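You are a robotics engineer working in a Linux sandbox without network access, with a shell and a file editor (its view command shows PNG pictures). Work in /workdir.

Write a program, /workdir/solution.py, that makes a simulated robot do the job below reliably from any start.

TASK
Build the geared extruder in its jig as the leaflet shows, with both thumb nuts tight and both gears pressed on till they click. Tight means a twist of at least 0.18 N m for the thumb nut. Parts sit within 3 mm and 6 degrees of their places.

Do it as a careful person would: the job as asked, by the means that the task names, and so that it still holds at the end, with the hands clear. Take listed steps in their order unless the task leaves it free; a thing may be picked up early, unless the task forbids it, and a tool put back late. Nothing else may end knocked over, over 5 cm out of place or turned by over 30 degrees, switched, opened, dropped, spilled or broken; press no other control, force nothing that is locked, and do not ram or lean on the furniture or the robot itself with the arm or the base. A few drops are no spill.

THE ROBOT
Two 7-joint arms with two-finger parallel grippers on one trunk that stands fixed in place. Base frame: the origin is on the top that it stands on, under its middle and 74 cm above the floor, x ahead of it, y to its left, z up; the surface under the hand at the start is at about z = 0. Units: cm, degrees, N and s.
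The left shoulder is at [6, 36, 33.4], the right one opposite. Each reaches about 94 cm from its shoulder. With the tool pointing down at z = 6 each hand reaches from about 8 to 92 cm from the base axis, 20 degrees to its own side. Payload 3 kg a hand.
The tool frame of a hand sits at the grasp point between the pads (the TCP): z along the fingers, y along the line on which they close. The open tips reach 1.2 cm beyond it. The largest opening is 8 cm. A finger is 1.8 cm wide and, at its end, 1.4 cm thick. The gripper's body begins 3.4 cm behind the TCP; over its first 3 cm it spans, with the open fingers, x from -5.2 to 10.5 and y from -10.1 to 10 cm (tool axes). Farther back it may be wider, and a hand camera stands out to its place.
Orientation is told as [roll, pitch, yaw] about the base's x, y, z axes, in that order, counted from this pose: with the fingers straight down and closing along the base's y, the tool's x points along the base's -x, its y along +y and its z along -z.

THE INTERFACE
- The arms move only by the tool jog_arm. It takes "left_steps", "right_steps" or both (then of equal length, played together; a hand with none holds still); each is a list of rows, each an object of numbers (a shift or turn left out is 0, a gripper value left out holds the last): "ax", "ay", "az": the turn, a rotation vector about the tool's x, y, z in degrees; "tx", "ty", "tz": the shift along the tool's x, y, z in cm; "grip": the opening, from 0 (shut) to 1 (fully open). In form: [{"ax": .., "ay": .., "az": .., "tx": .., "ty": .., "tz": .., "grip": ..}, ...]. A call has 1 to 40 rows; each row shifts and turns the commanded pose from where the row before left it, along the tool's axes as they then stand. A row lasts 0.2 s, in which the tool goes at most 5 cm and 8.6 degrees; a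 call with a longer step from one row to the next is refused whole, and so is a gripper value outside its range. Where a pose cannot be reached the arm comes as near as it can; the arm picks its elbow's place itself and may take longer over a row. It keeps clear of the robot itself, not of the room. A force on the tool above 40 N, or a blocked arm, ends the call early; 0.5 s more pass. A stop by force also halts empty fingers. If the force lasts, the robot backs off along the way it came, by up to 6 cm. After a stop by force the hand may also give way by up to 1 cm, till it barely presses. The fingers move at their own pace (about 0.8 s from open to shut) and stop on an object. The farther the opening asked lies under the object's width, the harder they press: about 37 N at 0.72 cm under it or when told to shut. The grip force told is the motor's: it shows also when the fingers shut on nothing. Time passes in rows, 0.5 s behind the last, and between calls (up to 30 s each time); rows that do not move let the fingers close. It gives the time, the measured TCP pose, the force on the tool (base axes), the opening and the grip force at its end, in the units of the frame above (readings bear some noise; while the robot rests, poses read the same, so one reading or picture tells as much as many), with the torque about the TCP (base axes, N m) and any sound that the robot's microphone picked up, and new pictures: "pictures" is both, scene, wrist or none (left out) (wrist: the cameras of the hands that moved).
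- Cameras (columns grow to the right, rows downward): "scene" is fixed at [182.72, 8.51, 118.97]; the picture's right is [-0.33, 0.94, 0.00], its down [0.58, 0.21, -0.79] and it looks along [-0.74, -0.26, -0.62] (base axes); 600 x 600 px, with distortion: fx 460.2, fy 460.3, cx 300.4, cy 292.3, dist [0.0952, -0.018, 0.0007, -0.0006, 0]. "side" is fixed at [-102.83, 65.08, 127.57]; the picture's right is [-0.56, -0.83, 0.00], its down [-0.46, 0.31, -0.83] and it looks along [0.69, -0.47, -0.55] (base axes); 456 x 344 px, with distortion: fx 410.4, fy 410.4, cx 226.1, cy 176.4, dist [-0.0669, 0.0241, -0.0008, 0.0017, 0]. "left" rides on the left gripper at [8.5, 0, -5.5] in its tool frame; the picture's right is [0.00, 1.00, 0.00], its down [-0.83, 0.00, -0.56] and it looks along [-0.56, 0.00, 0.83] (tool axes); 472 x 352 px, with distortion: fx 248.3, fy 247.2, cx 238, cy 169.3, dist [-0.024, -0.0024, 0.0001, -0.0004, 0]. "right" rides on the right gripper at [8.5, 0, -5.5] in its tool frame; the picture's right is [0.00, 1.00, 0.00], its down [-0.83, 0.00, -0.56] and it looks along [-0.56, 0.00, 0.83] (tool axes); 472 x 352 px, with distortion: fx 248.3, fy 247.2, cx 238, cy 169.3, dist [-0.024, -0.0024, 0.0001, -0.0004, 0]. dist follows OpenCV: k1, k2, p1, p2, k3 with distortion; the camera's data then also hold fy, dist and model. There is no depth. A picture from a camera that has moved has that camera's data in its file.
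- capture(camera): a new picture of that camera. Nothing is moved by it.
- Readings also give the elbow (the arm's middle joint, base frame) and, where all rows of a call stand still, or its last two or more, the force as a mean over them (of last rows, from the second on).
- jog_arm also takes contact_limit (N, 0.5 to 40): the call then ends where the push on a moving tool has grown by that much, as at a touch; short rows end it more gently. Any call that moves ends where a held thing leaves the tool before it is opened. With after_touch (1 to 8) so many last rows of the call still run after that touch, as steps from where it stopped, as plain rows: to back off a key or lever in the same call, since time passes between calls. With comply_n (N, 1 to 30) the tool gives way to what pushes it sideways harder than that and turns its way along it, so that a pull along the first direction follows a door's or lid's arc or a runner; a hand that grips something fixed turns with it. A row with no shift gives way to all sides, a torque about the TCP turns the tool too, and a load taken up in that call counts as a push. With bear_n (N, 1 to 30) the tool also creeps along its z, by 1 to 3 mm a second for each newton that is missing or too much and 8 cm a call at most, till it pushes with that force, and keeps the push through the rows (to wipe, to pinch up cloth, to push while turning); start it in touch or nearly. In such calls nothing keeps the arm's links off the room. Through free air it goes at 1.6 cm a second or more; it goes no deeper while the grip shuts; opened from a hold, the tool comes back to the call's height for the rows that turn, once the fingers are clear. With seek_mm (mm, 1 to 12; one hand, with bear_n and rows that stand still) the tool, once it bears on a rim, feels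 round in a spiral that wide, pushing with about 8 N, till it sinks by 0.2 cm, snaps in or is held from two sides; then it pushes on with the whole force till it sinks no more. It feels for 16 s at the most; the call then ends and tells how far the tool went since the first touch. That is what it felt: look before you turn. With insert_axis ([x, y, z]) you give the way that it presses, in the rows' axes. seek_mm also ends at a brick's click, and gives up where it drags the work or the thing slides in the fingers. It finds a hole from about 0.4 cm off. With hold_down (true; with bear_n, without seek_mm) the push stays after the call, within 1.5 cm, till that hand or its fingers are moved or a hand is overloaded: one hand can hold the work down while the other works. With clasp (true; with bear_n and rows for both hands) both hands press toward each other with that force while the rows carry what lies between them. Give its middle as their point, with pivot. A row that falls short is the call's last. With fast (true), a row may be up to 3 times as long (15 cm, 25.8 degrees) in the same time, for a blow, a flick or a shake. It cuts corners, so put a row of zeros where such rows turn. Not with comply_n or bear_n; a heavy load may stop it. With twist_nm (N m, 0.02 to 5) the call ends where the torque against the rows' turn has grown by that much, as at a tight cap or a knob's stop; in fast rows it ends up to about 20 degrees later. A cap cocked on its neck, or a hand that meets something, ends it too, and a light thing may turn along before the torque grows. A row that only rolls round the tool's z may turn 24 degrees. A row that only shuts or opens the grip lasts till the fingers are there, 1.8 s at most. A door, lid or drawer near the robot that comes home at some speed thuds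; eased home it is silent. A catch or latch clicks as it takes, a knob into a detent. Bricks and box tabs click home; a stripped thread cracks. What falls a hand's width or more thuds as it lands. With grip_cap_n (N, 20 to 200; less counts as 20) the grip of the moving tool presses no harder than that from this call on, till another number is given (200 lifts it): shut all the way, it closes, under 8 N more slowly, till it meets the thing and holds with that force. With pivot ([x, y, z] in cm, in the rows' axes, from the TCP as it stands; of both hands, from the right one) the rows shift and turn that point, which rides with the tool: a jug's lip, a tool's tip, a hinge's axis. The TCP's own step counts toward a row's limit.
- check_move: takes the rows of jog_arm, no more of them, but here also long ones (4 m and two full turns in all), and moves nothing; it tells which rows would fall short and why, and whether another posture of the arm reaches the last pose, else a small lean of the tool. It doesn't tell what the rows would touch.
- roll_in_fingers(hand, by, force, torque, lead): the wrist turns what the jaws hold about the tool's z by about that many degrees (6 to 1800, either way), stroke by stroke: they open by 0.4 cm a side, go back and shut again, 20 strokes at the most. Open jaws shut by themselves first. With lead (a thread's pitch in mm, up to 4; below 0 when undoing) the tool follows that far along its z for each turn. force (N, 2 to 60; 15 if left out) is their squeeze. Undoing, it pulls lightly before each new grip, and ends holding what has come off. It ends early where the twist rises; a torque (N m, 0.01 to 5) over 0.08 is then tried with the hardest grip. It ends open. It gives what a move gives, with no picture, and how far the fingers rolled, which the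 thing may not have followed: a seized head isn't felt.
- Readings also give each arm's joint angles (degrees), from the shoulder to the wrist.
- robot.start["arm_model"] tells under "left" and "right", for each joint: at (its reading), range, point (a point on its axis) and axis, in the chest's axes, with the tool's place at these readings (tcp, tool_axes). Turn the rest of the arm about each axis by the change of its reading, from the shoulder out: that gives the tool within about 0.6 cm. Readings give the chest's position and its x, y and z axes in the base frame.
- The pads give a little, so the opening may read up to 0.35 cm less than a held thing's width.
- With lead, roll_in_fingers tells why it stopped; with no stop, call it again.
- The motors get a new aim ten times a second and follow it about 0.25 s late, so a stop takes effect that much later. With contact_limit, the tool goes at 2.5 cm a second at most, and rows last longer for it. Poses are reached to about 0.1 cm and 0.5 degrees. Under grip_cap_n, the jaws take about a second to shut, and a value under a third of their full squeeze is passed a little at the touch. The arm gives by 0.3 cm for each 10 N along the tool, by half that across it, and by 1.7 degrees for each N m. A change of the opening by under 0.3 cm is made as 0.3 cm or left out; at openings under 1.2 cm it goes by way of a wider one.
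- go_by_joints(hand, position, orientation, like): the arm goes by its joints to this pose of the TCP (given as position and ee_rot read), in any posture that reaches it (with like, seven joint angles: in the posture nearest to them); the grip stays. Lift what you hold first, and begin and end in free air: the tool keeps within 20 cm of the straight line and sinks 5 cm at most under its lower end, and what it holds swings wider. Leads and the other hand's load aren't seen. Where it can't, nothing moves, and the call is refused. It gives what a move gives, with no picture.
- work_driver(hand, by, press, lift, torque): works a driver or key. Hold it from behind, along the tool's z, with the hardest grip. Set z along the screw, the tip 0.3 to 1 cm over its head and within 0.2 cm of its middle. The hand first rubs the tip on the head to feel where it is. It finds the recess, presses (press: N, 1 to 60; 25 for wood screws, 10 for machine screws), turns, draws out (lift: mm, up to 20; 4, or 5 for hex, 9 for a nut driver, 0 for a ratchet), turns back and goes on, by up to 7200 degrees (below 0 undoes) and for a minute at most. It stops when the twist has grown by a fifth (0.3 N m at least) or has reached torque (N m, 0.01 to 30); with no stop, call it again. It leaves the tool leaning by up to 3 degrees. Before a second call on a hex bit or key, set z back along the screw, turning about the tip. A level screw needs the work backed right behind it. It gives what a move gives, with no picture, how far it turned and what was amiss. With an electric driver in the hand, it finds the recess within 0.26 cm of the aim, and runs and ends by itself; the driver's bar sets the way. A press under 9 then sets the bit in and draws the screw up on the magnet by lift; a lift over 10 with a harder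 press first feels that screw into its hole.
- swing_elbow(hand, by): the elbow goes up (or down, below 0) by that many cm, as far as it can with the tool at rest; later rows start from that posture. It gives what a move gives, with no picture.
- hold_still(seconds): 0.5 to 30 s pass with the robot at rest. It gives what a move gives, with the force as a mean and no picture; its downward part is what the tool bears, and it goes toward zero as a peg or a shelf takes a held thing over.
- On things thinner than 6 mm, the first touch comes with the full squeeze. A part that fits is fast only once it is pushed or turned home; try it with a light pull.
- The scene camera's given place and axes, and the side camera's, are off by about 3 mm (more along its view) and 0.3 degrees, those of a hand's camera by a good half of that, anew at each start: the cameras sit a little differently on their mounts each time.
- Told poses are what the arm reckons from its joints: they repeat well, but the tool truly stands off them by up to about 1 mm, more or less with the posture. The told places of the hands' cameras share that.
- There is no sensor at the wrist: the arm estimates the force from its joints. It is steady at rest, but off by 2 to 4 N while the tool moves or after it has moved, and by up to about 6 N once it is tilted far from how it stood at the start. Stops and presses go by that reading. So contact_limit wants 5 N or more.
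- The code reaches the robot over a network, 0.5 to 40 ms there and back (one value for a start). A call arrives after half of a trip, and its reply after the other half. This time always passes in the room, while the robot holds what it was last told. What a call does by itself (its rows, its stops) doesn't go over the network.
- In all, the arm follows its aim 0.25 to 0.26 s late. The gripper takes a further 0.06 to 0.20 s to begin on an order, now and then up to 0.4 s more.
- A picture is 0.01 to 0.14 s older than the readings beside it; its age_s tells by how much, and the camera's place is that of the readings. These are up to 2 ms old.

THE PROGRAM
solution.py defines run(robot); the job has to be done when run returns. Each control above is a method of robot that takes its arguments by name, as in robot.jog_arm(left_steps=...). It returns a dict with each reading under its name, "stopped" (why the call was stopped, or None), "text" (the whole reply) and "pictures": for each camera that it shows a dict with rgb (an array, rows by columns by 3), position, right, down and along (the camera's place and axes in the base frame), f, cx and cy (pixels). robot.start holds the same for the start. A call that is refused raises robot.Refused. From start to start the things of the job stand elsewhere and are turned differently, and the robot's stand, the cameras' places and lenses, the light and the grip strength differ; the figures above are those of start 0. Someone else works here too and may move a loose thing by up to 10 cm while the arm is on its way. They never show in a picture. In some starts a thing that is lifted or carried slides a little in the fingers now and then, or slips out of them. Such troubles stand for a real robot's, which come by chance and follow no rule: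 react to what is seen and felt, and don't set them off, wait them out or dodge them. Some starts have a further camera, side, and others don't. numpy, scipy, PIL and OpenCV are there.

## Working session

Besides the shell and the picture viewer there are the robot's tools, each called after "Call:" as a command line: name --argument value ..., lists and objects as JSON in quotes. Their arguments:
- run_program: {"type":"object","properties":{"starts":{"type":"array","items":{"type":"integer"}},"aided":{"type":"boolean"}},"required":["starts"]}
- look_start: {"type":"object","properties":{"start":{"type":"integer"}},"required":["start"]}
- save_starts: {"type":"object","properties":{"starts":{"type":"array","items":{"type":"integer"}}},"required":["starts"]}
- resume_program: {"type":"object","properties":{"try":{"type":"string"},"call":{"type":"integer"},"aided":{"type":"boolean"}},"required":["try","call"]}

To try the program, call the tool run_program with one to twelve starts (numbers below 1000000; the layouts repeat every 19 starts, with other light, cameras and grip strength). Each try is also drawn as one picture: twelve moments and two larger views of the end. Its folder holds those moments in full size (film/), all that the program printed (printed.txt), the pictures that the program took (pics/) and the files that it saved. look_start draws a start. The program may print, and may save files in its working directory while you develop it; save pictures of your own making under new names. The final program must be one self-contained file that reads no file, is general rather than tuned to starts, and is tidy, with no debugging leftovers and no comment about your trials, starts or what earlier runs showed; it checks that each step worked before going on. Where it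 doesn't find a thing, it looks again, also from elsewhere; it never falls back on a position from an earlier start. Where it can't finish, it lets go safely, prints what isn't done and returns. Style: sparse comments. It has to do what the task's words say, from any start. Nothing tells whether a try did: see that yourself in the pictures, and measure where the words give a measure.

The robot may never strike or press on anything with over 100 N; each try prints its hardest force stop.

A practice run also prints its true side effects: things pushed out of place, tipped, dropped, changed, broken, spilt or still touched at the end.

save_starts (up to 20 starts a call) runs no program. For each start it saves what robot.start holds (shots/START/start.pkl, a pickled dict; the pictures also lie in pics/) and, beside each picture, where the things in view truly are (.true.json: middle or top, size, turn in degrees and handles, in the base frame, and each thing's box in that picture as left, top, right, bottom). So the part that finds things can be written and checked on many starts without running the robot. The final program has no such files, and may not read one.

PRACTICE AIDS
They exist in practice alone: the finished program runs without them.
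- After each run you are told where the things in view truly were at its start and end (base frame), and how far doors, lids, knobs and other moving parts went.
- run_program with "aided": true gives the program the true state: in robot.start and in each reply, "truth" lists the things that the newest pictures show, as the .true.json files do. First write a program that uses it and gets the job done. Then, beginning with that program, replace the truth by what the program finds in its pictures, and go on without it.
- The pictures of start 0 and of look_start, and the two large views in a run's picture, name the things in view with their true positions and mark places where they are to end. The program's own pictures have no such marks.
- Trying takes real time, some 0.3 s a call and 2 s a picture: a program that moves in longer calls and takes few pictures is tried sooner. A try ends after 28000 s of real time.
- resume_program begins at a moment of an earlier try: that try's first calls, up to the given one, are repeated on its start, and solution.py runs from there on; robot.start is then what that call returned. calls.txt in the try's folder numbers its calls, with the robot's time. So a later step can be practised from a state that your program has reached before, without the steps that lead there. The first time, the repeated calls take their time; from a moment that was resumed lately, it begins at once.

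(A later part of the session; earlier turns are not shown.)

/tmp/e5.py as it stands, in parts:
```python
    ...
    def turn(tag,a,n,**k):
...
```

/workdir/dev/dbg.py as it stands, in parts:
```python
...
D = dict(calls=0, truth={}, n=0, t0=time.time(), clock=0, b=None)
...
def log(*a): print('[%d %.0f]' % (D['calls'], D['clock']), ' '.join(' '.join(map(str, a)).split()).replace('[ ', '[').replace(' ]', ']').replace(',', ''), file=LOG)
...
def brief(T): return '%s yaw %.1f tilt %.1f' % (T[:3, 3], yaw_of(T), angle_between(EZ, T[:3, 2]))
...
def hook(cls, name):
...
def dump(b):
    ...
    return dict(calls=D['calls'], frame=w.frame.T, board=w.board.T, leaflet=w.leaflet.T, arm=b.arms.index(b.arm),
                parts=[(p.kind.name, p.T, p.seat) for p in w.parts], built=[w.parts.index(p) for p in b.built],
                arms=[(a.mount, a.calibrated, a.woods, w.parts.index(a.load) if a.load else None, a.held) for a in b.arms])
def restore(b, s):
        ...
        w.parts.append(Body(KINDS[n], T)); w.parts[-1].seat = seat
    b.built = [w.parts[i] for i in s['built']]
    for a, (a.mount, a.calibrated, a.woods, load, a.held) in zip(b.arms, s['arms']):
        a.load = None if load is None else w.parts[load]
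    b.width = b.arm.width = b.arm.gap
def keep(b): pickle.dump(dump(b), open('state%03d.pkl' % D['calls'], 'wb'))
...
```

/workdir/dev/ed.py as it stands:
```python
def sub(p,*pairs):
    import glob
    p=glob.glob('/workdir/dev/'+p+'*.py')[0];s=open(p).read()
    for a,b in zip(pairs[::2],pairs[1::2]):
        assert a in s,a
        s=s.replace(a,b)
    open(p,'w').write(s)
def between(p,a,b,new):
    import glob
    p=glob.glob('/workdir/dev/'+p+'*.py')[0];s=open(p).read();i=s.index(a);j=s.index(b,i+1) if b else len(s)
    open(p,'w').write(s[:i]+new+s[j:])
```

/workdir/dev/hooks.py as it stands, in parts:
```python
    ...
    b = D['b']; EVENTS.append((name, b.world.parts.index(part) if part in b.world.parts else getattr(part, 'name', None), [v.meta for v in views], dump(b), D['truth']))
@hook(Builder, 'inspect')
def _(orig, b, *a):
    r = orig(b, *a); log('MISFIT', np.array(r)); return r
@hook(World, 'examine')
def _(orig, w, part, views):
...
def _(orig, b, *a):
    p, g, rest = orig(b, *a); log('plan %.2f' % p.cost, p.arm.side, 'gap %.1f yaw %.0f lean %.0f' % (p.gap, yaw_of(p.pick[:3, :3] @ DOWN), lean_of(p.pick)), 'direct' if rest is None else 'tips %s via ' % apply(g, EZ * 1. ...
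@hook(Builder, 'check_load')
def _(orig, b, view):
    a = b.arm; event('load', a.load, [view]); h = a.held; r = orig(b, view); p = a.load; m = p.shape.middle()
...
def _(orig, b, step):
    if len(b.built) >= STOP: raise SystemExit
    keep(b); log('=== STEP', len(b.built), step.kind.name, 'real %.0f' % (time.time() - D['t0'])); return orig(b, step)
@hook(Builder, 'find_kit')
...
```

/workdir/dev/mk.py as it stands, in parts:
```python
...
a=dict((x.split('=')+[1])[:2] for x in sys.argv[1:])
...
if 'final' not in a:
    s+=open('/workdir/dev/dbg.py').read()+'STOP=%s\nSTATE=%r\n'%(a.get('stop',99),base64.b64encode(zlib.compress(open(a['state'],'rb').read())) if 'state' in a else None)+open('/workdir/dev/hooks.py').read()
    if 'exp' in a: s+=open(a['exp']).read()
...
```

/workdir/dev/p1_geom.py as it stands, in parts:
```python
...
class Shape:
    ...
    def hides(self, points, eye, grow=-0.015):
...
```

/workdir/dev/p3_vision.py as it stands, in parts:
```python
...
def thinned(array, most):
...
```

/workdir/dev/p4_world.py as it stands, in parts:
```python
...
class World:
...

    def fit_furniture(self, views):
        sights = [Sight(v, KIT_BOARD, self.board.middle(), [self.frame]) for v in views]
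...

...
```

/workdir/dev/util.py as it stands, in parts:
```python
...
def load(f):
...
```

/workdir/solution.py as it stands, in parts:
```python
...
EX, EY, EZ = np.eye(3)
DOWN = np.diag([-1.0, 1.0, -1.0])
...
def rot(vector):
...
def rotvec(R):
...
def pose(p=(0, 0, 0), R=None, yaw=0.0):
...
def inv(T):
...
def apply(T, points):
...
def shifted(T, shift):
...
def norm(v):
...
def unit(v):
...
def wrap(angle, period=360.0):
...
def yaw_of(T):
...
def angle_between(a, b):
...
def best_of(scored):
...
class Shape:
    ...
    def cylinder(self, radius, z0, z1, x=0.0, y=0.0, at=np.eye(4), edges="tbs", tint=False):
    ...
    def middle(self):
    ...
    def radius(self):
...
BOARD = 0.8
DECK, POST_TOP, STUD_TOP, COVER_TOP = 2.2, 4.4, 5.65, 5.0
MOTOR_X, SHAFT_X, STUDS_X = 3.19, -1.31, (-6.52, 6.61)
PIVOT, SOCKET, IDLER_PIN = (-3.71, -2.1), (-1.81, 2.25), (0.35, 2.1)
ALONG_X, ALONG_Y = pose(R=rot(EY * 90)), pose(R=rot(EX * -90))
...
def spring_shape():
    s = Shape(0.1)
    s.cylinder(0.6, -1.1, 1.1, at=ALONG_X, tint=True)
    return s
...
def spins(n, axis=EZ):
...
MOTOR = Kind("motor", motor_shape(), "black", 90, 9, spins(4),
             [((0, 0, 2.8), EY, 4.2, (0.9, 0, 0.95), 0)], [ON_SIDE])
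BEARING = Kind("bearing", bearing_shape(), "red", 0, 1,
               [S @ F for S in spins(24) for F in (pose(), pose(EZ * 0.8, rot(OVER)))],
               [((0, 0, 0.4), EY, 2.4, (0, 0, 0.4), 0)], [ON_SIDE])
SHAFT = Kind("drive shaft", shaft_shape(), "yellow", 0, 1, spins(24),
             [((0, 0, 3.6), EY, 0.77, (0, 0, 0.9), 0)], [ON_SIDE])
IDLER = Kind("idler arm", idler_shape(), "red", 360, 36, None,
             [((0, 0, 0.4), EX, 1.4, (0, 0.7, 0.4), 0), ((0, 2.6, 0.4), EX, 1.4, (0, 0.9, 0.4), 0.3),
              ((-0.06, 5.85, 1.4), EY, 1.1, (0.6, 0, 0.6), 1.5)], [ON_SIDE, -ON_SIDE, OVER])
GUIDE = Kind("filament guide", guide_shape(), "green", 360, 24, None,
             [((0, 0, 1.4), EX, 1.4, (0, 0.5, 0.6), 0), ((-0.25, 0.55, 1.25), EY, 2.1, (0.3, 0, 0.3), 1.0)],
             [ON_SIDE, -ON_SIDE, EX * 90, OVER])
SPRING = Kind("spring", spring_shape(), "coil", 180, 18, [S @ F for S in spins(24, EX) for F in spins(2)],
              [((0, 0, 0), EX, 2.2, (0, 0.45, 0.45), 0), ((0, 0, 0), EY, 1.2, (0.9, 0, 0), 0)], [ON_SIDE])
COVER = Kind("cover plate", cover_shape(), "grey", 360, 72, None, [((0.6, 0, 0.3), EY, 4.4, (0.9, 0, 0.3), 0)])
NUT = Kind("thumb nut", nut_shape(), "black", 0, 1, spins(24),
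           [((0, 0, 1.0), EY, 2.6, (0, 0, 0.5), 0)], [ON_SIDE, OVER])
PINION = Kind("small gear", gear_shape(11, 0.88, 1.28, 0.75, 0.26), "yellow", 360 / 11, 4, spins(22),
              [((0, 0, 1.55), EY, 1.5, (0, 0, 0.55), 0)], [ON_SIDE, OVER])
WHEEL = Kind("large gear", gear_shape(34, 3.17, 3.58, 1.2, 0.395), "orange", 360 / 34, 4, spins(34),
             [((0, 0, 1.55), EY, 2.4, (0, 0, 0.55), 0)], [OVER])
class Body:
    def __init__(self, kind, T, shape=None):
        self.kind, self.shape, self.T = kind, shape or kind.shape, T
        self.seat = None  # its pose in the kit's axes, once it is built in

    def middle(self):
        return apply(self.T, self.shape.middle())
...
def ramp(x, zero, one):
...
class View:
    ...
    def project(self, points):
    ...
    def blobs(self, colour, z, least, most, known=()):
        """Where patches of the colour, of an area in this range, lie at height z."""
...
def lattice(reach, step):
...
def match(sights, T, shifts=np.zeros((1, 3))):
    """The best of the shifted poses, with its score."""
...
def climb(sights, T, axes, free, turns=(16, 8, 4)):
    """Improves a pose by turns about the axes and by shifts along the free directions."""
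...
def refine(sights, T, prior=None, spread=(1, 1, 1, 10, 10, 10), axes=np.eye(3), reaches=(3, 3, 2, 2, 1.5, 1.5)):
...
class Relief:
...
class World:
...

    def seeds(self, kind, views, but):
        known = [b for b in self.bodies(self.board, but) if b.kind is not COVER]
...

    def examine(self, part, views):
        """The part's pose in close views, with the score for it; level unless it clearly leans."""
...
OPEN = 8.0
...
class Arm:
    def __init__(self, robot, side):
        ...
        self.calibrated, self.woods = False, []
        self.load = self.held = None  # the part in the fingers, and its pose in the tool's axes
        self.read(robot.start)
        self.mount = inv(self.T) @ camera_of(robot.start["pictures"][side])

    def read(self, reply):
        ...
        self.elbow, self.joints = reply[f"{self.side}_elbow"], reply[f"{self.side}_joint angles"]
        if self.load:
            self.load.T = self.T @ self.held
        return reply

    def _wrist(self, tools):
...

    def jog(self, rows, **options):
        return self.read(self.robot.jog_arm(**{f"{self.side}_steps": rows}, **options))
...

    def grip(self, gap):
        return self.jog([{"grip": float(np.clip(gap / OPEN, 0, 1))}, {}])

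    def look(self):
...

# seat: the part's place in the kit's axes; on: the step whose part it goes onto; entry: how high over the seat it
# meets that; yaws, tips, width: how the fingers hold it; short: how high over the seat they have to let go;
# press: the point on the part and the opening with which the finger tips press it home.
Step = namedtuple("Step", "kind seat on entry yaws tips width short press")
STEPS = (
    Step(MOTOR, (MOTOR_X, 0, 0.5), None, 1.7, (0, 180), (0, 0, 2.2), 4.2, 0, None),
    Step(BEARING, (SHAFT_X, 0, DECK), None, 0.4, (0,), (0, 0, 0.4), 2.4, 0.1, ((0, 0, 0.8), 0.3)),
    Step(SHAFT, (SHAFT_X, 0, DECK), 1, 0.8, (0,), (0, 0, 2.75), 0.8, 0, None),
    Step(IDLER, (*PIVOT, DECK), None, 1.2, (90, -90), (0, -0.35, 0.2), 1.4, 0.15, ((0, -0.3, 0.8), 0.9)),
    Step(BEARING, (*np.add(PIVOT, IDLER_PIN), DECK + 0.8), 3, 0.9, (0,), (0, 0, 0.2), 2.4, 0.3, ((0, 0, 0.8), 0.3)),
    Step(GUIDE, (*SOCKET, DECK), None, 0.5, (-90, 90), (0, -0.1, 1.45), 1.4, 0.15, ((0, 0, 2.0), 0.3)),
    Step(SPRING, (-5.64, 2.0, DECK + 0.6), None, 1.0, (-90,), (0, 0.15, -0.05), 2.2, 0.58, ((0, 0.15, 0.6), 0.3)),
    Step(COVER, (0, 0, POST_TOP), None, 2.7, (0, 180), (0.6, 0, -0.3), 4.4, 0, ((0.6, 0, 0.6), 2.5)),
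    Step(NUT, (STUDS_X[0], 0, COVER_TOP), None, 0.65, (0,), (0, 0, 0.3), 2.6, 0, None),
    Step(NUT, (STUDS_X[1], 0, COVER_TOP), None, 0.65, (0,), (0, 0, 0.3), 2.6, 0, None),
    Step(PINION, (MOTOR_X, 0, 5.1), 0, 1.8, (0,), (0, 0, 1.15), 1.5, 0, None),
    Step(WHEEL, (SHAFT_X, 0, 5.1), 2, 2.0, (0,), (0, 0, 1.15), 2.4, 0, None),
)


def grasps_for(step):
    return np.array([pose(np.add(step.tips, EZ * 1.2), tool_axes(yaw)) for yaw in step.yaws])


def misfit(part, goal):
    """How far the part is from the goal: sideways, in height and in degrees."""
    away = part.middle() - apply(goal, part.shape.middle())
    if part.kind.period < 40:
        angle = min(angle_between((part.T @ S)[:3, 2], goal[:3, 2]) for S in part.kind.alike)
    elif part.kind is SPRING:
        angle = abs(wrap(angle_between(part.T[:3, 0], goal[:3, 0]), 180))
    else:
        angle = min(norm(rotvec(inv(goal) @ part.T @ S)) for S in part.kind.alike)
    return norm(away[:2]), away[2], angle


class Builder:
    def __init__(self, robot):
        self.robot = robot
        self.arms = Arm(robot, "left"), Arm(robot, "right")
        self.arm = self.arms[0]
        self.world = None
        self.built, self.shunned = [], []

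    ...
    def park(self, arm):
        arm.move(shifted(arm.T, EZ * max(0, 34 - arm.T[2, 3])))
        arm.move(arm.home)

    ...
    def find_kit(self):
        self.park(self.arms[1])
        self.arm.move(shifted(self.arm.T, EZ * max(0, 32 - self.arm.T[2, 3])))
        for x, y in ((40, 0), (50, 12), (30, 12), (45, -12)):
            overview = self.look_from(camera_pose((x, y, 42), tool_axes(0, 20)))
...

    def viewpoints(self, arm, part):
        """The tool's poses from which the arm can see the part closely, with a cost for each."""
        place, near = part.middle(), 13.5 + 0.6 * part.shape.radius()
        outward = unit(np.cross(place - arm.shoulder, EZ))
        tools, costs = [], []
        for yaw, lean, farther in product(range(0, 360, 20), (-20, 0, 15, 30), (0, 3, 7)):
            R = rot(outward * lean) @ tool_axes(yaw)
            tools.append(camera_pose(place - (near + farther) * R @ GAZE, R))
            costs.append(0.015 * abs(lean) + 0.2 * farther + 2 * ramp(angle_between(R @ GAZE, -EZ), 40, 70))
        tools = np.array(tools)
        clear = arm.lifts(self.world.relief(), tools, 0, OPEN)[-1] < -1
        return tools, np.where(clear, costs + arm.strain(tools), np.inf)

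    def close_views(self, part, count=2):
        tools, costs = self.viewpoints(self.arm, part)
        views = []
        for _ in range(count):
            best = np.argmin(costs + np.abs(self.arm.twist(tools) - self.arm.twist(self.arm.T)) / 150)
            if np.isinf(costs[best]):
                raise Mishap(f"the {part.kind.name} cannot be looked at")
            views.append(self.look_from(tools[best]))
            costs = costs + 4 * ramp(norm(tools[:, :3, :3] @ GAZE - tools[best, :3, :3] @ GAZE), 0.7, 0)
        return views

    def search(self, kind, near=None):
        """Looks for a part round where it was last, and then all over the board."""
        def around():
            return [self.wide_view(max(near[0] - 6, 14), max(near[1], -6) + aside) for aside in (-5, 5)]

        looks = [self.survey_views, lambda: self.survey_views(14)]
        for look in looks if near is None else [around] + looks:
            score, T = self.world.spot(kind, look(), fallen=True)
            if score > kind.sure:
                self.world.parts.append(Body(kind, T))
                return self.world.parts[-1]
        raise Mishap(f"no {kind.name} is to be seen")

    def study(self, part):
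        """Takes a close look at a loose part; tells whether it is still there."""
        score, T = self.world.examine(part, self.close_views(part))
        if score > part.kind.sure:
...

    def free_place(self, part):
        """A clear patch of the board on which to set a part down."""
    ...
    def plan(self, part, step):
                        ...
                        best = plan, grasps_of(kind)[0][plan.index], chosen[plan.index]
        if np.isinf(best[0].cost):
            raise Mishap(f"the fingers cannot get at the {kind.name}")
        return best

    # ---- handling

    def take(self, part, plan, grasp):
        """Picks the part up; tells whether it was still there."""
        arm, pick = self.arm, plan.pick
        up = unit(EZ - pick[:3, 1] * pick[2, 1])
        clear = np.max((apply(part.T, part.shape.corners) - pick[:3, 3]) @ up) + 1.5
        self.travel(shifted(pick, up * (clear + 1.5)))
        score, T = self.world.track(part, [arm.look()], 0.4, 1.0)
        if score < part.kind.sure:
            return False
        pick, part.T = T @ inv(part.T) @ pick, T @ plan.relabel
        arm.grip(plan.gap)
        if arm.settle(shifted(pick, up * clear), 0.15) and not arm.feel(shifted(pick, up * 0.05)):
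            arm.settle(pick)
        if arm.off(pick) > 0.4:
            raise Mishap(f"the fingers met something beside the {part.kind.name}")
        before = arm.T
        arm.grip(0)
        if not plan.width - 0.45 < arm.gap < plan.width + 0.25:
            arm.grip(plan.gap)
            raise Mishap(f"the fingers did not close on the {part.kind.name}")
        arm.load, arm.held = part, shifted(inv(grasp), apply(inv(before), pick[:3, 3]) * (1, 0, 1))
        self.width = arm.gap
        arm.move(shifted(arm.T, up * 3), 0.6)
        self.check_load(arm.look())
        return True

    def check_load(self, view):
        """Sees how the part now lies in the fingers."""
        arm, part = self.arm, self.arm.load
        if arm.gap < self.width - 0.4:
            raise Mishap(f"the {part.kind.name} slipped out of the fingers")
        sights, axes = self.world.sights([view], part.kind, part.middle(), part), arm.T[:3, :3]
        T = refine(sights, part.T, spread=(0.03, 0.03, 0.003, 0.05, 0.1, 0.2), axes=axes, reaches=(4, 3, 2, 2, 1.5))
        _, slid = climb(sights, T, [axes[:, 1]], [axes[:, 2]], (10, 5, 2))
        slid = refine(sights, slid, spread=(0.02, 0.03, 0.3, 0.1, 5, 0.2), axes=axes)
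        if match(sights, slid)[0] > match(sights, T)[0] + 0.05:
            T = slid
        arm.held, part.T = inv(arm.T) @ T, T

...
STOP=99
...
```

View /tmp/a.jpg

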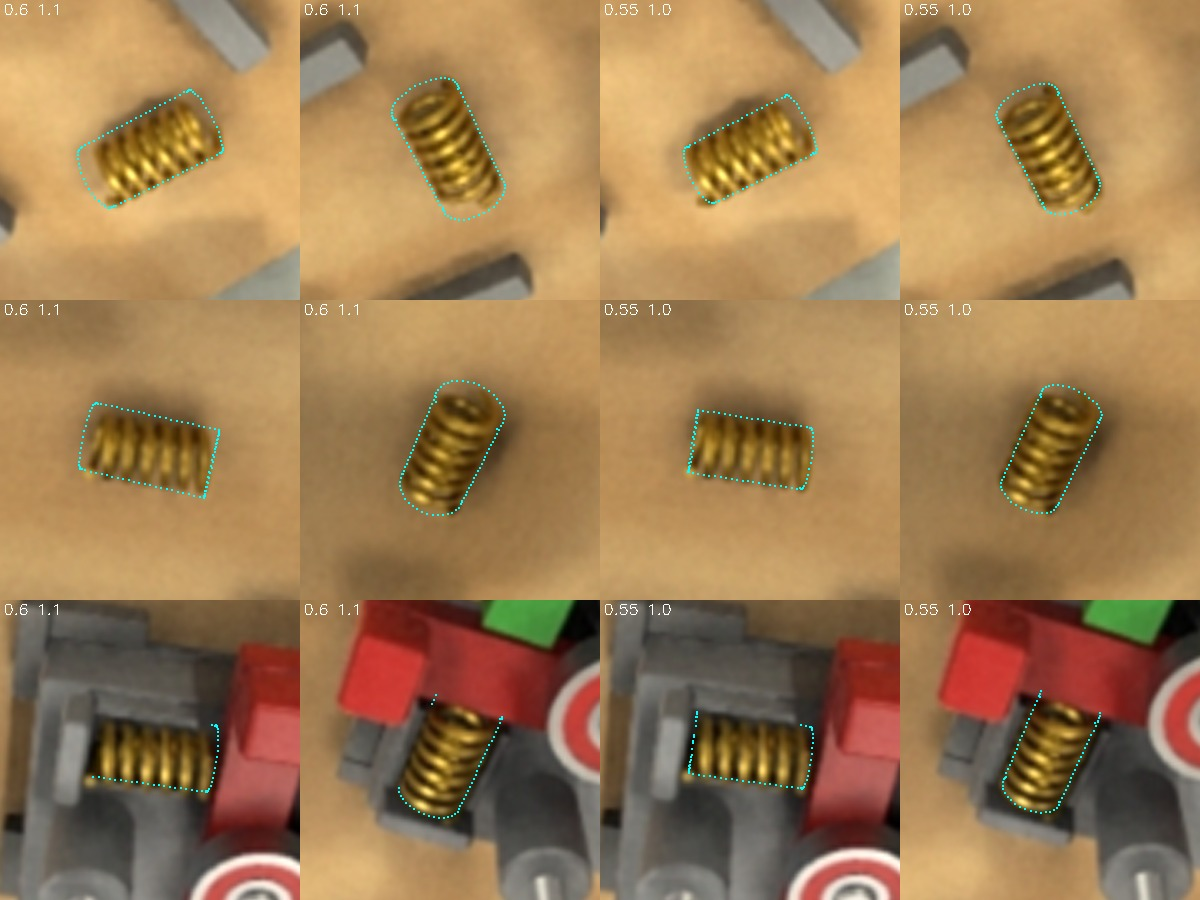

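```bash
cd /workdir && grep -h "examine cover\|track cover\|load gap 4.3" runs/014_start0/log.txt; cp -r dev /tmp/dev_bak1; python3 - <<'E'
import sys;sys.path.insert(0,'dev')
from ed import *
sub('p2','s.cylinder(0.6, -1.1, 1.1, at=ALONG_X, tint=True)','s.cylinder(0.55, -1.0, 1.0, at=ALONG_X, tint=True)','spins(22)','spins(11)',
'''        self.seat = None  # its pose in the kit's axes, once it is built in
''','''        self.seat = None  # its pose in the kit's axes, once it is built in
        self.worked = 0  # how often it was pressed or tightened where it is
''')
sub('p5','''        self.load = self.held = None  # the part in the fingers, and its pose in the tool's axes
        self.read(robot.start)
''','''        self.load = self.held = self.width = None  # the part in the fingers, its pose in the tool's axes, its width
        self.clicked = False
        self.read(robot.start)
        self.posture = self.joints
''','''        if self.load:
            self.load.T = self.T @ self.held
        return reply
''','''        self.clicked |= any(sound in str(reply.get("heard")) for sound in ("snap", "click"))
        if self.load:
            self.load.T = self.T @ self.held
            if self.gap < self.width - 0.45:
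                self.load = None
                raise Mishap("it slipped out of the fingers")
        return reply
''','''    def grip(self, gap):
        return self.jog([{"grip": float(np.clip(gap / OPEN, 0, 1))}, {}])
''','''    def rise(self, by, stride=0.6):
        self.move(shifted(self.T, EZ * by), stride)

    def grip(self, gap, **options):
        return self.jog([{"grip": float(np.clip(gap / OPEN, 0, 1))}, {}], **options)
''','''    def jog(self, rows''','''    def untangle(self):
        """Goes back to the usual posture if the wrist has flipped over."""
        if abs(self.joints[4]) > 90:
            self.rise(max(0, 34 - self.T[2, 3]), 3)
            self.read(self.robot.go_by_joints(hand=self.side, position=self.home[:3, 3].tolist(),
                                              orientation=[0, 0, 0], like=self.posture))

    def jog(self, rows''')
between('p4','    def seeds(','    def examine(','''    def seeds(self, kind, views, relief):
        """Places where something of the kind's colour lies on the table, the board or the kit."""
        known = [b for b in self.bodies(self.board) if b.kind is not COVER]
        places = []
        for view in views:
            for end in view.blobs(kind.colour, 0.8, *PATCHES[kind], [b for b in known if kind.colour in hues(b)]):
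                ray = np.linspace(view.T[:3, 3], end, 300)
                place = ray[np.argmax(relief.lifts(ray[:, None])[0] > -0.9)]
                if self.beyond_board(place) < 30 and all(norm(place - p) > 1 for p in places):
                    places.append(place)
        return places

    def spot(self, kind, views, dismissed=(), fallen=False):
        """The likeliest pose of a part of this kind that is not yet known, with its score."""
        others = [p.middle() for p in self.parts if p.kind is kind] + list(dismissed)
        best = 0.0, None
        for holder in HOLDERS.get(kind, ()):
            T = self.board.T @ pose(holder)
            place = apply(T, kind.shape.middle())
            sights = self.sights(views, kind, place)
            if sights and all(norm(place - p) > 1.5 for p in others):
                best = best_of([best, match(sights, T, lattice((0.3, 0.3, 0), 0.06))])
        if best[0] > kind.sure:
            return best
        reach = 3.0 if kind is MOTOR else 0.8 + 0.25 * kind.shape.radius()
        relief = self.relief()
        for place in self.seeds(kind, views, relief):
            nearest = sorted(views, key=lambda v: norm(v.project(place) - v.centre))[:3]
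            sights = self.sights(nearest, kind, place)
            shifts = lattice((reach, reach, 0.45 * (len(sights) > 1)), 0.15)
            turns = (kind.upright + kind.fallen * fallen) * bool(sights)
            tries = [match(sights, self.resting(kind, place, R, place[2] - 0.85), shifts) for R in turns]
            for score, T in sorted(tries, key=lambda t: -t[0])[:2]:
                if score > 0.6 * max(best[0], kind.sure):
                    score, T = climb(sights, T, [EX, EY, EZ], [EX, EY, EZ][:1 + min(len(sights), 2)], (14, 7))
                    if all(norm(apply(T, kind.shape.middle()) - p) > 1.5 for p in others):
                        unsupported = abs(relief.lifts(apply(T, kind.shape.wire))[0])
                        best = best_of([best, (score * ramp(unsupported, 2.5, 0.7), T)])
        return best

''')
sub('p4','''        known = [b for b in self.bodies(self.board) if b.kind is not COVER]
''','''        known = [b for b in self.bodies(self.board) if b.kind is not COVER]
        if fallen:
            known = [b for b in known if b.kind.colour in (None, kind.colour)]
''','[b for b in known if kind.colour in hues(b)]','known','def seeds(self, kind, views, relief)','def seeds(self, kind, views, relief, fallen)','self.seeds(kind, views, relief)','self.seeds(kind, views, relief, fallen)')

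between('p7','# seat: the part','class Builder','''# seat: the part's place in the kit's axes; on: the step whose part it goes onto; entry: how high over the seat it
# meets that; short: how high over the seat the fingers let go; width, yaws, tips: how they may hold it;
# press: the point on the part, the opening and the force with which the finger tips press it home.
Step = namedtuple("Step", "name kind seat on entry short width yaws tips press")
FIRM, LIGHT = 30, 12
STEPS = {step.name: step for step in (
    Step("motor", MOTOR, (MOTOR_X, 0, 0.5), None, 1.7, 0,
         4.2, (0, 180), [(0, 0, 2.2)], None),
    Step("shaft bearing", BEARING, (SHAFT_X, 0, DECK), None, 0.4, 0.1,
         2.4, (0,), [(0, 0, 0.4)], ((0, 0, 0.8), 1.2, FIRM)),
    Step("drive shaft", SHAFT, (SHAFT_X, 0, DECK), "shaft bearing", 0.8, 0,
         0.8, (0,), [(0, 0, 2.75)], None),
    Step("idler arm", IDLER, (*PIVOT, DECK), None, 1.5, 0.15,
         1.4, (90, -90), [(0, -0.35, 0.2)], ((0, 0.1, 0.8), 1.2, LIGHT)),
    Step("idler bearing", BEARING, (*np.add(PIVOT, IDLER_PIN), DECK + 0.8), "idler arm", 1.0, 0.42,
         2.4, (0,), [(0, 0, 0.3)], ((0, 0, 0.8), 1.2, FIRM)),
    Step("spring", SPRING, (-5.6, 2.0, DECK + 0.6), None, 1.05, 0.58,
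         2.2, (-90,), [(0, 0.2, -0.05)], ((0, 0.7, 0.6), 0, LIGHT)),
    Step("filament guide", GUIDE, (*SOCKET, DECK), None, 0.5, 0.1,
         1.4, (-90, 90), [(0, -0.25, 1.5)], None),
    Step("cover plate", COVER, (0, 0, POST_TOP), None, 2.7, 0,
         4.4, (0, 180), [(0.6, 0, -0.3), (0.6, 0, 0.15)], ((0.6, 0, 0.6), 2.5, LIGHT)),
    Step("first thumb nut", NUT, (STUDS_X[0], 0, COVER_TOP), None, 0.65, 0.6,
         2.6, (55,), [(0, 0, 0.3)], None),
    Step("second thumb nut", NUT, (STUDS_X[1], 0, COVER_TOP), None, 0.65, 0.6,
         2.6, (55,), [(0, 0, 0.3)], None),
    Step("small gear", PINION, (MOTOR_X, 0, 5.1), "motor", 1.8, 0.2,
         1.5, (0,), [(0, 0, 1.15)], ((0, 0, 2.1), 0, FIRM)),
    Step("large gear", WHEEL, (SHAFT_X, 0, 5.1), "drive shaft", 2.0, 0.2,
         2.4, (0,), [(0, 0, 1.15)], ((0, 0, 2.1), 1.2, FIRM)),
)}
# The leaflet's order. A step that is named again is looked over again, since later work can shift its part.
ORDER = ("motor", "shaft bearing", "drive shaft", "idler arm", "idler bearing", "idler arm", "spring",
         "filament guide", "spring", "cover plate", "first thumb nut", "second thumb nut", "filament guide",
         "small gear", "large gear", "filament guide")
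SNUG, TIGHT = 0.25, 0.4  # N m
STROKE, LEAD = 116, 0.1


def grasps_for(step):
    return np.array([pose(np.add(tips, EZ * 1.2), tool_axes(yaw)) for tips in step.tips for yaw in step.yaws])


def misfit(part, goal):
    """How far the part is from the goal: sideways, in height and in degrees, other than as it is free to turn."""
    point = np.zeros(3) if part.kind is IDLER else part.shape.middle()
    away = apply(part.T, point) - apply(goal, point)
    if part.kind.period < 40 or part.kind is IDLER:
        angle = min(angle_between((part.T @ S)[:3, 2], goal[:3, 2]) for S in part.kind.alike)
    elif part.kind is SPRING:
        angle = abs(wrap(angle_between(part.T[:3, 0], goal[:3, 0]), 180))
    else:
        angle = min(norm(rotvec(inv(goal) @ part.T @ S)) for S in part.kind.alike)
    return norm(away[:2]), away[2], angle


''')
sub('p7','self.built, self.shunned = [], []','self.built, self.shunned = {}, []',
'''        arm.move(shifted(arm.T, EZ * max(0, 34 - arm.T[2, 3])))
''','''        arm.rise(max(0, 34 - arm.T[2, 3]), 3.5)
''','''        self.arm.move(shifted(self.arm.T, EZ * max(0, 32 - self.arm.T[2, 3])))
''','''        self.arm.rise(max(0, 32 - self.arm.T[2, 3]), 3.5)
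''')
between('p7','    def viewpoints(','    def free_place(','''    def viewpoints(self, arm, part):
        """The tool's poses from which the arm can see the part closely, with a cost for each."""
        place, near = part.middle(), 13.5 + 0.6 * part.shape.radius()
        outward = unit(np.cross(place - arm.shoulder, EZ))
        tools, costs = [], []
        for yaw, lean, farther in product(range(0, 360, 20), (-20, 0, 15, 30), (0, 3, 7)):
            R = rot(outward * lean) @ tool_axes(yaw)
            eye = place - (near + farther) * R @ GAZE
            tools.append(camera_pose(eye, R))
            costs.append(0.015 * abs(lean) + 0.2 * farther + 2 * ramp(angle_between(R @ GAZE, -EZ), 40, 70)
                         + 4 * self.world.hidden_share(part, eye))
        tools = np.array(tools)
        clear = arm.lifts(self.world.relief(), tools, 0, OPEN)[-1] < -1
        return tools, np.where(clear, costs + arm.strain(tools), np.inf)

    def close_views(self, part):
        tools, costs = self.viewpoints(self.arm, part)
        if np.isfinite(costs).sum() < 4:
            self.use(self.arms[self.arm is self.arms[0]])
            tools, costs = self.viewpoints(self.arm, part)
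        views = []
        for _ in range(2 * np.isfinite(costs).any()):
            best = np.argmin(costs + np.abs(self.arm.twist(tools) - self.arm.twist(self.arm.T)) / 150)
            views.append(self.look_from(tools[best]))
            costs = costs + 4 * ramp(norm(tools[:, :3, :3] @ GAZE - tools[best, :3, :3] @ GAZE), 0.7, 0)
        return views

    def study(self, part):
        """Takes a close look at a part; tells whether it is there, and forgets it if not."""
        world, views = self.world, self.close_views(part)
        if norm(part.middle() - world.frame.middle()) < 9:
            world.follow_frame(views)
        score, T = world.examine(part, views)
        if score > 1.2 * part.kind.sure:
            part.T = T
        else:
            world.parts.remove(part)
        return part in world.parts

    def search(self, kind, near=None):
        """Looks for a part round where it was last, and then all over the table."""
        def around():
            return [self.wide_view(max(near[0] - 6, 14), max(near[1], -6) + aside) for aside in (-5, 5)]

        looks = [self.survey_views, lambda: self.survey_views(18)]
        for look in looks if near is None else [around] + looks:
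            views, dismissed = look(), []
            for _ in range(3):
                score, T = self.world.spot(kind, views, dismissed, fallen=True)
                if score < 0.8 * kind.sure:
                    break
                part = Body(kind, T)
                self.world.parts.append(part)
                if self.study(part):
                    return part
                dismissed.append(part.middle())
        raise Mishap("it is not to be seen")

    # ---- planning

    def seat_of(self, step):
        frame = self.world.frame.T
        T = frame @ pose(step.seat)
        if step.on:
            place = apply(self.built[step.on].T, np.subtract(step.seat, STEPS[step.on].seat) + EZ * step.entry)
            T = shifted(T, (place - T[:3, 3]) * (1, 1, 0))
        if step.kind is WHEEL:  # its teeth go between those of the small gear
            phase = wrap(yaw_of(inv(frame) @ self.built["small gear"].T), PINION.period)
            T = T @ pose(yaw=-phase * WHEEL.period / PINION.period)
        return T @ pose(yaw=-1.0 * (step.kind is IDLER))

    def entered(self, part, step):
        aside, proud, angle = misfit(part, self.seat_of(step))
        return aside < 0.6 and -0.6 < proud < step.entry + 0.25 and angle < 25

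''')
sub('p7','''        if np.isinf(best[0].cost):
            raise Mishap(f"the fingers cannot get at the {kind.name}")
''','')
between('p7','    # ---- handling',None,'''    # ---- handling

    def take(self, part, plan, grasp):
        arm, pick = self.arm, plan.pick
        up = unit(EZ - pick[:3, 1] * pick[2, 1])
        clear = np.max((apply(part.T, part.shape.corners) - pick[:3, 3]) @ up) + 1.5
        self.travel(shifted(pick, up * (clear + 1.5)))
        score, T = self.world.track(part, [arm.look()], 0.4, 1.0)
        if score < part.kind.sure:
            raise Mishap("it is no longer where it was")
        pick, part.T = T @ inv(part.T) @ pick, T @ plan.relabel
        arm.grip(plan.gap)
        if arm.settle(shifted(pick, up * clear), 0.15) and not arm.feel(shifted(pick, up * 0.05)):
            arm.settle(pick)
        if arm.off(pick) > 0.4:
            raise Mishap("the fingers met something beside it")
        before = arm.T
        arm.grip(0, grip_cap_n=200)
        if not plan.width - 0.45 < arm.gap < plan.width + 0.25:
            raise Mishap("the fingers did not close on it")
        arm.load, arm.width, part.seat, part.worked = part, arm.gap, None, 0
        arm.held = shifted(inv(grasp), apply(inv(before), pick[:3, 3]) * (1, 0, 1))
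        arm.move(shifted(arm.T, up * 3), 0.6)
        self.check_load(arm.look())

    def check_load(self, view):
        """Sees how the part now lies in the fingers."""
        arm, part = self.arm, self.arm.load
        sights, axes = self.world.sights([view], part.kind, part.middle(), part), arm.T[:3, :3]
        T = refine(sights, part.T, spread=(0.03, 0.03, 0.003, 0.05, 0.1, 0.2), axes=axes, reaches=(4, 3, 2, 2, 1.5))
        _, slid = climb(sights, T, [axes[:, 1]], [axes[:, 2]], (10, 5, 2))
        slid = refine(sights, slid, spread=(0.02, 0.03, 0.3, 0.1, 5, 0.2), axes=axes)
        if match(sights, slid)[0] > match(sights, T)[0] + 0.05:
            T = slid
        arm.held, part.T = inv(arm.T) @ T, T

    def let_go(self, wider=0.4):
        arm = self.arm
        arm.load = None
        arm.grip(arm.gap + wider)
        arm.rise(3.5)
        arm.grip(OPEN)

    def set_down(self, goal):
        arm = self.arm
        self.travel(shifted(goal @ inv(arm.held), EZ * 2))
        self.check_load(arm.look())
        tool = goal @ inv(arm.held)
        arm.settle(shifted(tool, EZ * 0.6), 0.1)
        arm.feel(shifted(tool, -EZ * 0.3), 0.1)
        self.let_go(1.0)

    def hover(self, step):
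        """Holds the part over its seat and looks; gives the tool's pose with which it would be seated."""
        arm, world = self.arm, self.world
        self.travel(shifted(self.seat_of(step) @ inv(arm.held), EZ * (step.entry + 2)))
        view = arm.look()
        self.check_load(view)
        world.follow_frame([view])
        return self.seat_of(step) @ inv(arm.held)

    def insert(self, step):
        """Lowers the held part to its seat, and feels for the way in if it does not go straight in."""
        arm = self.arm
        deep = step.short + np.clip(0.45 * (step.entry - step.short), 0.17, 0.4)
        for _ in range(3):
            tool = self.hover(step)
            if arm.settle(shifted(tool, EZ * (step.entry + 0.35)), 0.05):
                arm.feel(shifted(arm.T, EZ * (tool[2, 3] + (step.short or -0.2) - arm.T[2, 3])), 0.12)
            if step.kind is NUT:
                if self.start_thread():
                    return
            else:
                for width in (3, 4):
                    if deep < arm.T[2, 3] - tool[2, 3] < step.entry + 0.4:
                        if not arm.jog([{}] * 3, bear_n=10, seek_mm=width)["stopped"]:
                            break
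                away = arm.T[:3, 3] - tool[:3, 3]
                if -0.4 < away[2] < deep + 0.03 and norm(away[:2]) < 0.6:
                    return
            arm.rise(tool[2, 3] + step.entry + 2 - arm.T[2, 3])
        raise Mishap("it does not go in")

    def start_thread(self):
        """Turns the held nut onto its stud; tells by a light pull whether the thread has taken."""
        arm = self.arm
        if not arm.jog([{}] * 3, bear_n=8, seek_mm=2)["stopped"]:
            return False
        arm.jog([{"az": STROKE / 14}] * 14, bear_n=5)
        return arm.feel(shifted(arm.T, EZ * 0.5), 0.06)

    def fetch(self, part, step):
        """Puts the part in, or else down in a way in which it can be taken better."""
        plan, grasp, rest = self.plan(part, step)
        if np.isinf(plan.cost):
            raise Mishap("the fingers cannot get at it")
        if plan.arm is not self.arm:
            self.use(plan.arm)
            return
        self.shunned.append(plan.pick)
        self.take(part, plan, grasp)
        self.shunned.pop()
        if rest is None:
            self.insert(step)
            self.let_go(0.7 if step.kind is NUT else 0.4)
        else:
            self.set_down(rest)

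    # ---- finishing

    def reach_down(self, tool, gap, clear):
        """Comes down to a pose from this far above it, with the fingers at this opening."""
        arm = self.arm
        self.travel(shifted(tool, EZ * (clear + 1.5)))
        arm.grip(gap)
        if arm.settle(shifted(tool, EZ * clear), 0.1):
            arm.settle(tool, 0.1)
        if arm.off(tool) > 0.5:
            raise Mishap("the fingers met something on their way down")

    def press(self, part, step, proud):
        arm, (point, gap, force) = self.arm, step.press
        self.reach_down(self.seat_of(step) @ pose(np.add(point, EZ * (1.5 + max(proud, 0))), DOWN), gap, 0)
        arm.clicked = False
        for push in range(LIGHT, force + 1, 9):
            arm.jog([{}] * 9, bear_n=push)
        arm.rise(3)
        arm.grip(OPEN)
        if part.kind in (PINION, WHEEL) and not (arm.clicked or part.worked):
            print(f"{step.name}: no click was heard")
        part.worked += 1

    def tighten(self, part, step, proud):
        """Runs the nut down stroke by stroke, till it withstands a twist well over the one asked for."""
        arm, seat = self.arm, self.seat_of(step) @ pose(np.add(step.tips[0], EZ * 1.2), DOWN)
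        self.reach_down(shifted(seat, EZ * max(proud, 0)), 3.3, 1.6)
        snug = False
        for _ in range(32):
            away = apply(inv(arm.T), seat[:3, 3] + EZ * max(proud, 0.05))
            back = (yaw_of(arm.T @ inv(seat)) - STROKE / 2) / 6
            arm.jog([{"grip": 3.3 / OPEN}, dict(zip(ROW, away.tolist()))] + [{"az": back}] * 6 + [{}, {"grip": 0}],
                    grip_cap_n=200 if snug else 20)
            if abs(arm.gap - step.width) > 0.5:
                raise Mishap("it is not between the fingers")
            rows, twist = (40, TIGHT) if snug else (6, SNUG)
            resisted = "torque" in str(arm.jog([{"az": STROKE / rows}] * rows, twist_nm=twist)["stopped"])
            if snug and resisted:
                part.worked += 1
                break
            snug = resisted
            proud -= LEAD * (STROKE / 2 - yaw_of(arm.T @ inv(seat))) / 360
        self.let_go(0.9)

    def square_idler(self):
        """Swings the idler arm clear of the spring's place, by closing the fingers loosely round its paddle."""
        arm = self.world.frame.T @ pose((*PIVOT, DECK), yaw=-1.5)
        self.reach_down(arm @ pose((-0.06, 5.95, 2.5), tool_axes(-90)), OPEN, 1.2)
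        self.arm.jog([{"grip": gap / OPEN} for gap in (5, 3.5, 2.6, 2.1, 1.75, 1.45)] + [{}])
        self.let_go(1.0)

    def right_guide(self):
        """Pushes the filament guide upright by its fitting, which stands out from under the cover."""
        tool = self.world.frame.T @ pose((SOCKET[0] + 0.25, SOCKET[1] + 1.6 - OPEN / 2, DECK + 1.95), DOWN)
        self.reach_down(tool @ pose(EY * 0.55), OPEN, 3.5)
        self.arm.feel(tool, 0.05)
        self.arm.feel(tool @ pose(EY * 0.35), 0.1)
        self.arm.rise(5)

    def advance(self, part, step):
        """Brings the part, as just seen, one move nearer to being built in; tells whether it already is."""
        aside, proud, angle = misfit(part, self.seat_of(step))
        inside = self.entered(part, step)
        seated = inside and aside < 0.3 and proud < 0.25 and angle < 6
        needs_work = part.worked < (1 if seated else 2) and aside < 0.35 and angle < 15
        if inside and step.kind is IDLER and not -4.5 < yaw_of(inv(self.world.frame.T) @ part.T) < 0.6:
            self.square_idler()
        elif inside and needs_work and step.kind is NUT:
            self.tighten(part, step, proud)
        elif inside and needs_work and step.press and (step.press[2] == FIRM or proud > 0.18):
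            self.press(part, step, proud)
        elif seated:
            return True
        elif step.kind is GUIDE and "cover plate" in self.built:
            self.right_guide()
        else:
            self.fetch(part, step)
        return False

    # ---- the whole

    def locate(self, part, step):
        """Looks closely at the part, or at any that the step can use; searches if it is not there."""
        if part not in self.world.parts:
            seat = self.seat_of(step)[:3, 3]
            part = min(self.world.loose(step.kind), key=lambda p: norm(p.middle() - seat), default=None)
        if part is None:
            return self.search(step.kind)
        if not self.entered(part, step):
            self.use(self.plan(part, step)[0].arm or self.arm)
        return part if self.study(part) else self.search(step.kind, part.middle())

    def recover(self):
        """Puts down what the hand still holds, and gets the hand clear."""
        arm, part = self.arm, self.arm.load
        if part:
            try:
                arm.rise(3)
                self.set_down(World.resting(part.kind, self.free_place(part), part.T[:3, :3], BOARD))
                return
            except (Mishap, self.robot.Refused) as mishap:
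                print(f"{part.kind.name}: {mishap}")
        self.let_go(0.6)
        arm.untangle()

    def build(self, step):
        part, mishaps, self.shunned = self.built.pop(step.name, None), 0, []
        for _ in range(20):
            try:
                part = self.locate(part, step)
                if self.advance(part, step):
                    part.seat = inv(self.world.frame.T) @ part.T
                    self.built[step.name] = part
                    return
            except (Mishap, self.robot.Refused) as mishap:
                print(f"{step.name}: {mishap}")
                self.recover()
                mishaps += 1
                if mishaps > 7:
                    break
        raise Mishap(f"the {step.name} could not be built in")


def run(robot):
    builder = Builder(robot)
    try:
        builder.find_kit()
        for name in ORDER:
            builder.build(STEPS[name])
    except (Mishap, robot.Refused) as mishap:
        print(f"Stopped: {mishap}.")
    builder.park(builder.arm)
    missing = [name for name in STEPS if name not in builder.built]
    print(f"Not done: {', '.join(missing)}." if missing else "The extruder is built.")
''')
s=open('dev/dbg.py').read()
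s=s.replace("built=[w.parts.index(p) for p in b.built]","built={n: w.parts.index(p) for n, p in b.built.items()}, order=D.get('order', 0), worked=[p.worked for p in w.parts]")
s=s.replace("    b.built = [w.parts[i] for i in s['built']]","    b.built = {n: w.parts[i] for n, i in s['built'].items()}; D['skip'] = s['order']\n    for p, p.worked in zip(w.parts, s['worked']): pass")
s=s.replace("b.width = b.arm.width = b.arm.gap","b.arm.width = b.arm.gap")
s+='''_print = print
def print(*a, **k):
    if 'file' not in k: log('PRINT', *a)
    _print(*a, **k)
'''
open('dev/dbg.py','w').write(s)
s=open('dev/hooks.py').read()
s=s.replace('''@hook(Builder, 'inspect')
def _(orig, b, *a):
    r = orig(b, *a); log('MISFIT', np.array(r)); return r
''','''@hook(Builder, 'advance')
def _(orig, b, part, step):
    if b.entered(part, step): log('MISFIT', np.array(misfit(part, b.seat_of(step))), 'kit', brief(inv(b.world.frame.T) @ part.T))
    return orig(b, part, step)
@hook(Builder, 'locate')
def _(orig, b, *a):
    keep(b); pickle.dump(EVENTS, open('events.pkl', 'wb'))
    if time.time() - D['t0'] > LIMIT: log('TIME LIMIT'); raise SystemExit
    return orig(b, *a)
for _n in ('press', 'tighten', 'square_idler', 'right_guide', 'recover', 'search', 'start_thread', 'set_down'):
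    @hook(Builder, _n)
    def _(orig, b, *a, n=_n): log('>>', n); return orig(b, *a)
''')
s=s.replace("    p, g, rest = orig(b, *a); log(","    p, g, rest = orig(b, *a)\n    if p.arm is None: log('plan NONE'); return p, g, rest\n    log(")
s=s.replace('''    if len(b.built) >= STOP: raise SystemExit
    keep(b); log('=== STEP', len(b.built), step.kind.name,''','''    D['order'] = D.get('order', -1) + 1
    if D['order'] < D.get('skip', 0): return
    if D['order'] >= STOP: raise SystemExit
    log('=== STEP', D['order'], step.name,''')
open('dev/hooks.py','w').write(s)
s=open('dev/mk.py').read()
s=s.replace("+'STOP=%s","+'LIMIT=%s\\n'%a.get('limit',4500)+'STOP=%s")
open('dev/mk.py','w').write(s)
E
python3 dev/mk.py; python3 -m pyflakes solution.py 2>/dev/null | head
```

```text
[296 711] examine cover plate 0.47 [47.79 -9.02 1.82] yaw 0.4 tilt 0.0 | true [47.7 -9.0 2.1] yaw 180.0 tilt 0 err [0.09 -0.02 0.02]
[298 716] track cover plate 0.50 moved [-0.01 -0. 0.] -0.1
[305 729] load gap 4.31 score 0.58 change [-0. 0. -0.] [0. -0.07 0.02] | true [47.6 -9.0 5.0] yaw -180.0 tilt 0 err [0.14 -0.03 0.04]
[307 737] load gap 4.31 score 0.56 change [-0.01 0. -0.] [0. 0.02 -0.1] | true [47.6 6.1 10.3] yaw -180.0 tilt 0 err [0.12 -0.02 0.]
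[320 773] examine cover plate 0.47 [47.65 6.09 5.27] yaw 0.8 tilt 0.0 | true [47.6 6.1 5.5] yaw -180.0 tilt 0 err [0.05 -0.01 0.07]
1808 lines
```

```bash
cd /workdir && python3 - <<'E'
import sys;sys.path.insert(0,'dev')
from ed import *
sub('p4','''    def fit_furniture(''','''    def hidden_share(self, part, eye):
        """How much of the part other things hide from this eye."""
        points = apply(part.T, thinned(part.shape.wire, 24))
        near = [b for b in self.bodies(part, self.board) if b.kind is not COVER
                and norm(b.middle() - part.middle()) < b.shape.radius() + 6]
        hidden = [b.shape.hides(apply(inv(b.T), points), apply(inv(b.T), eye)) for b in near]
        return np.any(hidden, 0).mean()

    def fit_furniture(''')
sub('p7','''        arm = self.world.frame.T @ pose((*PIVOT, DECK), yaw=-1.5)
        self.reach_down(arm @ pose((-0.06, 5.95, 2.5), tool_axes(-90)), OPEN, 1.2)
        self.arm.jog([{"grip": gap / OPEN} for gap in (5, 3.5, 2.6, 2.1, 1.75, 1.45)] + [{}])
''','''        idler = self.world.frame.T @ pose((*PIVOT, DECK), yaw=-1.5)
        self.reach_down(idler @ pose((-0.06, 5.95, 2.5), tool_axes(-90)), 4.0, 1.2)
        self.arm.jog([{"grip": gap / OPEN} for gap in np.linspace(3.5, 1.45, 6).tolist()] + [{}])
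''')
E
python3 dev/mk.py limit=3300
```

```text
1816 lines
```

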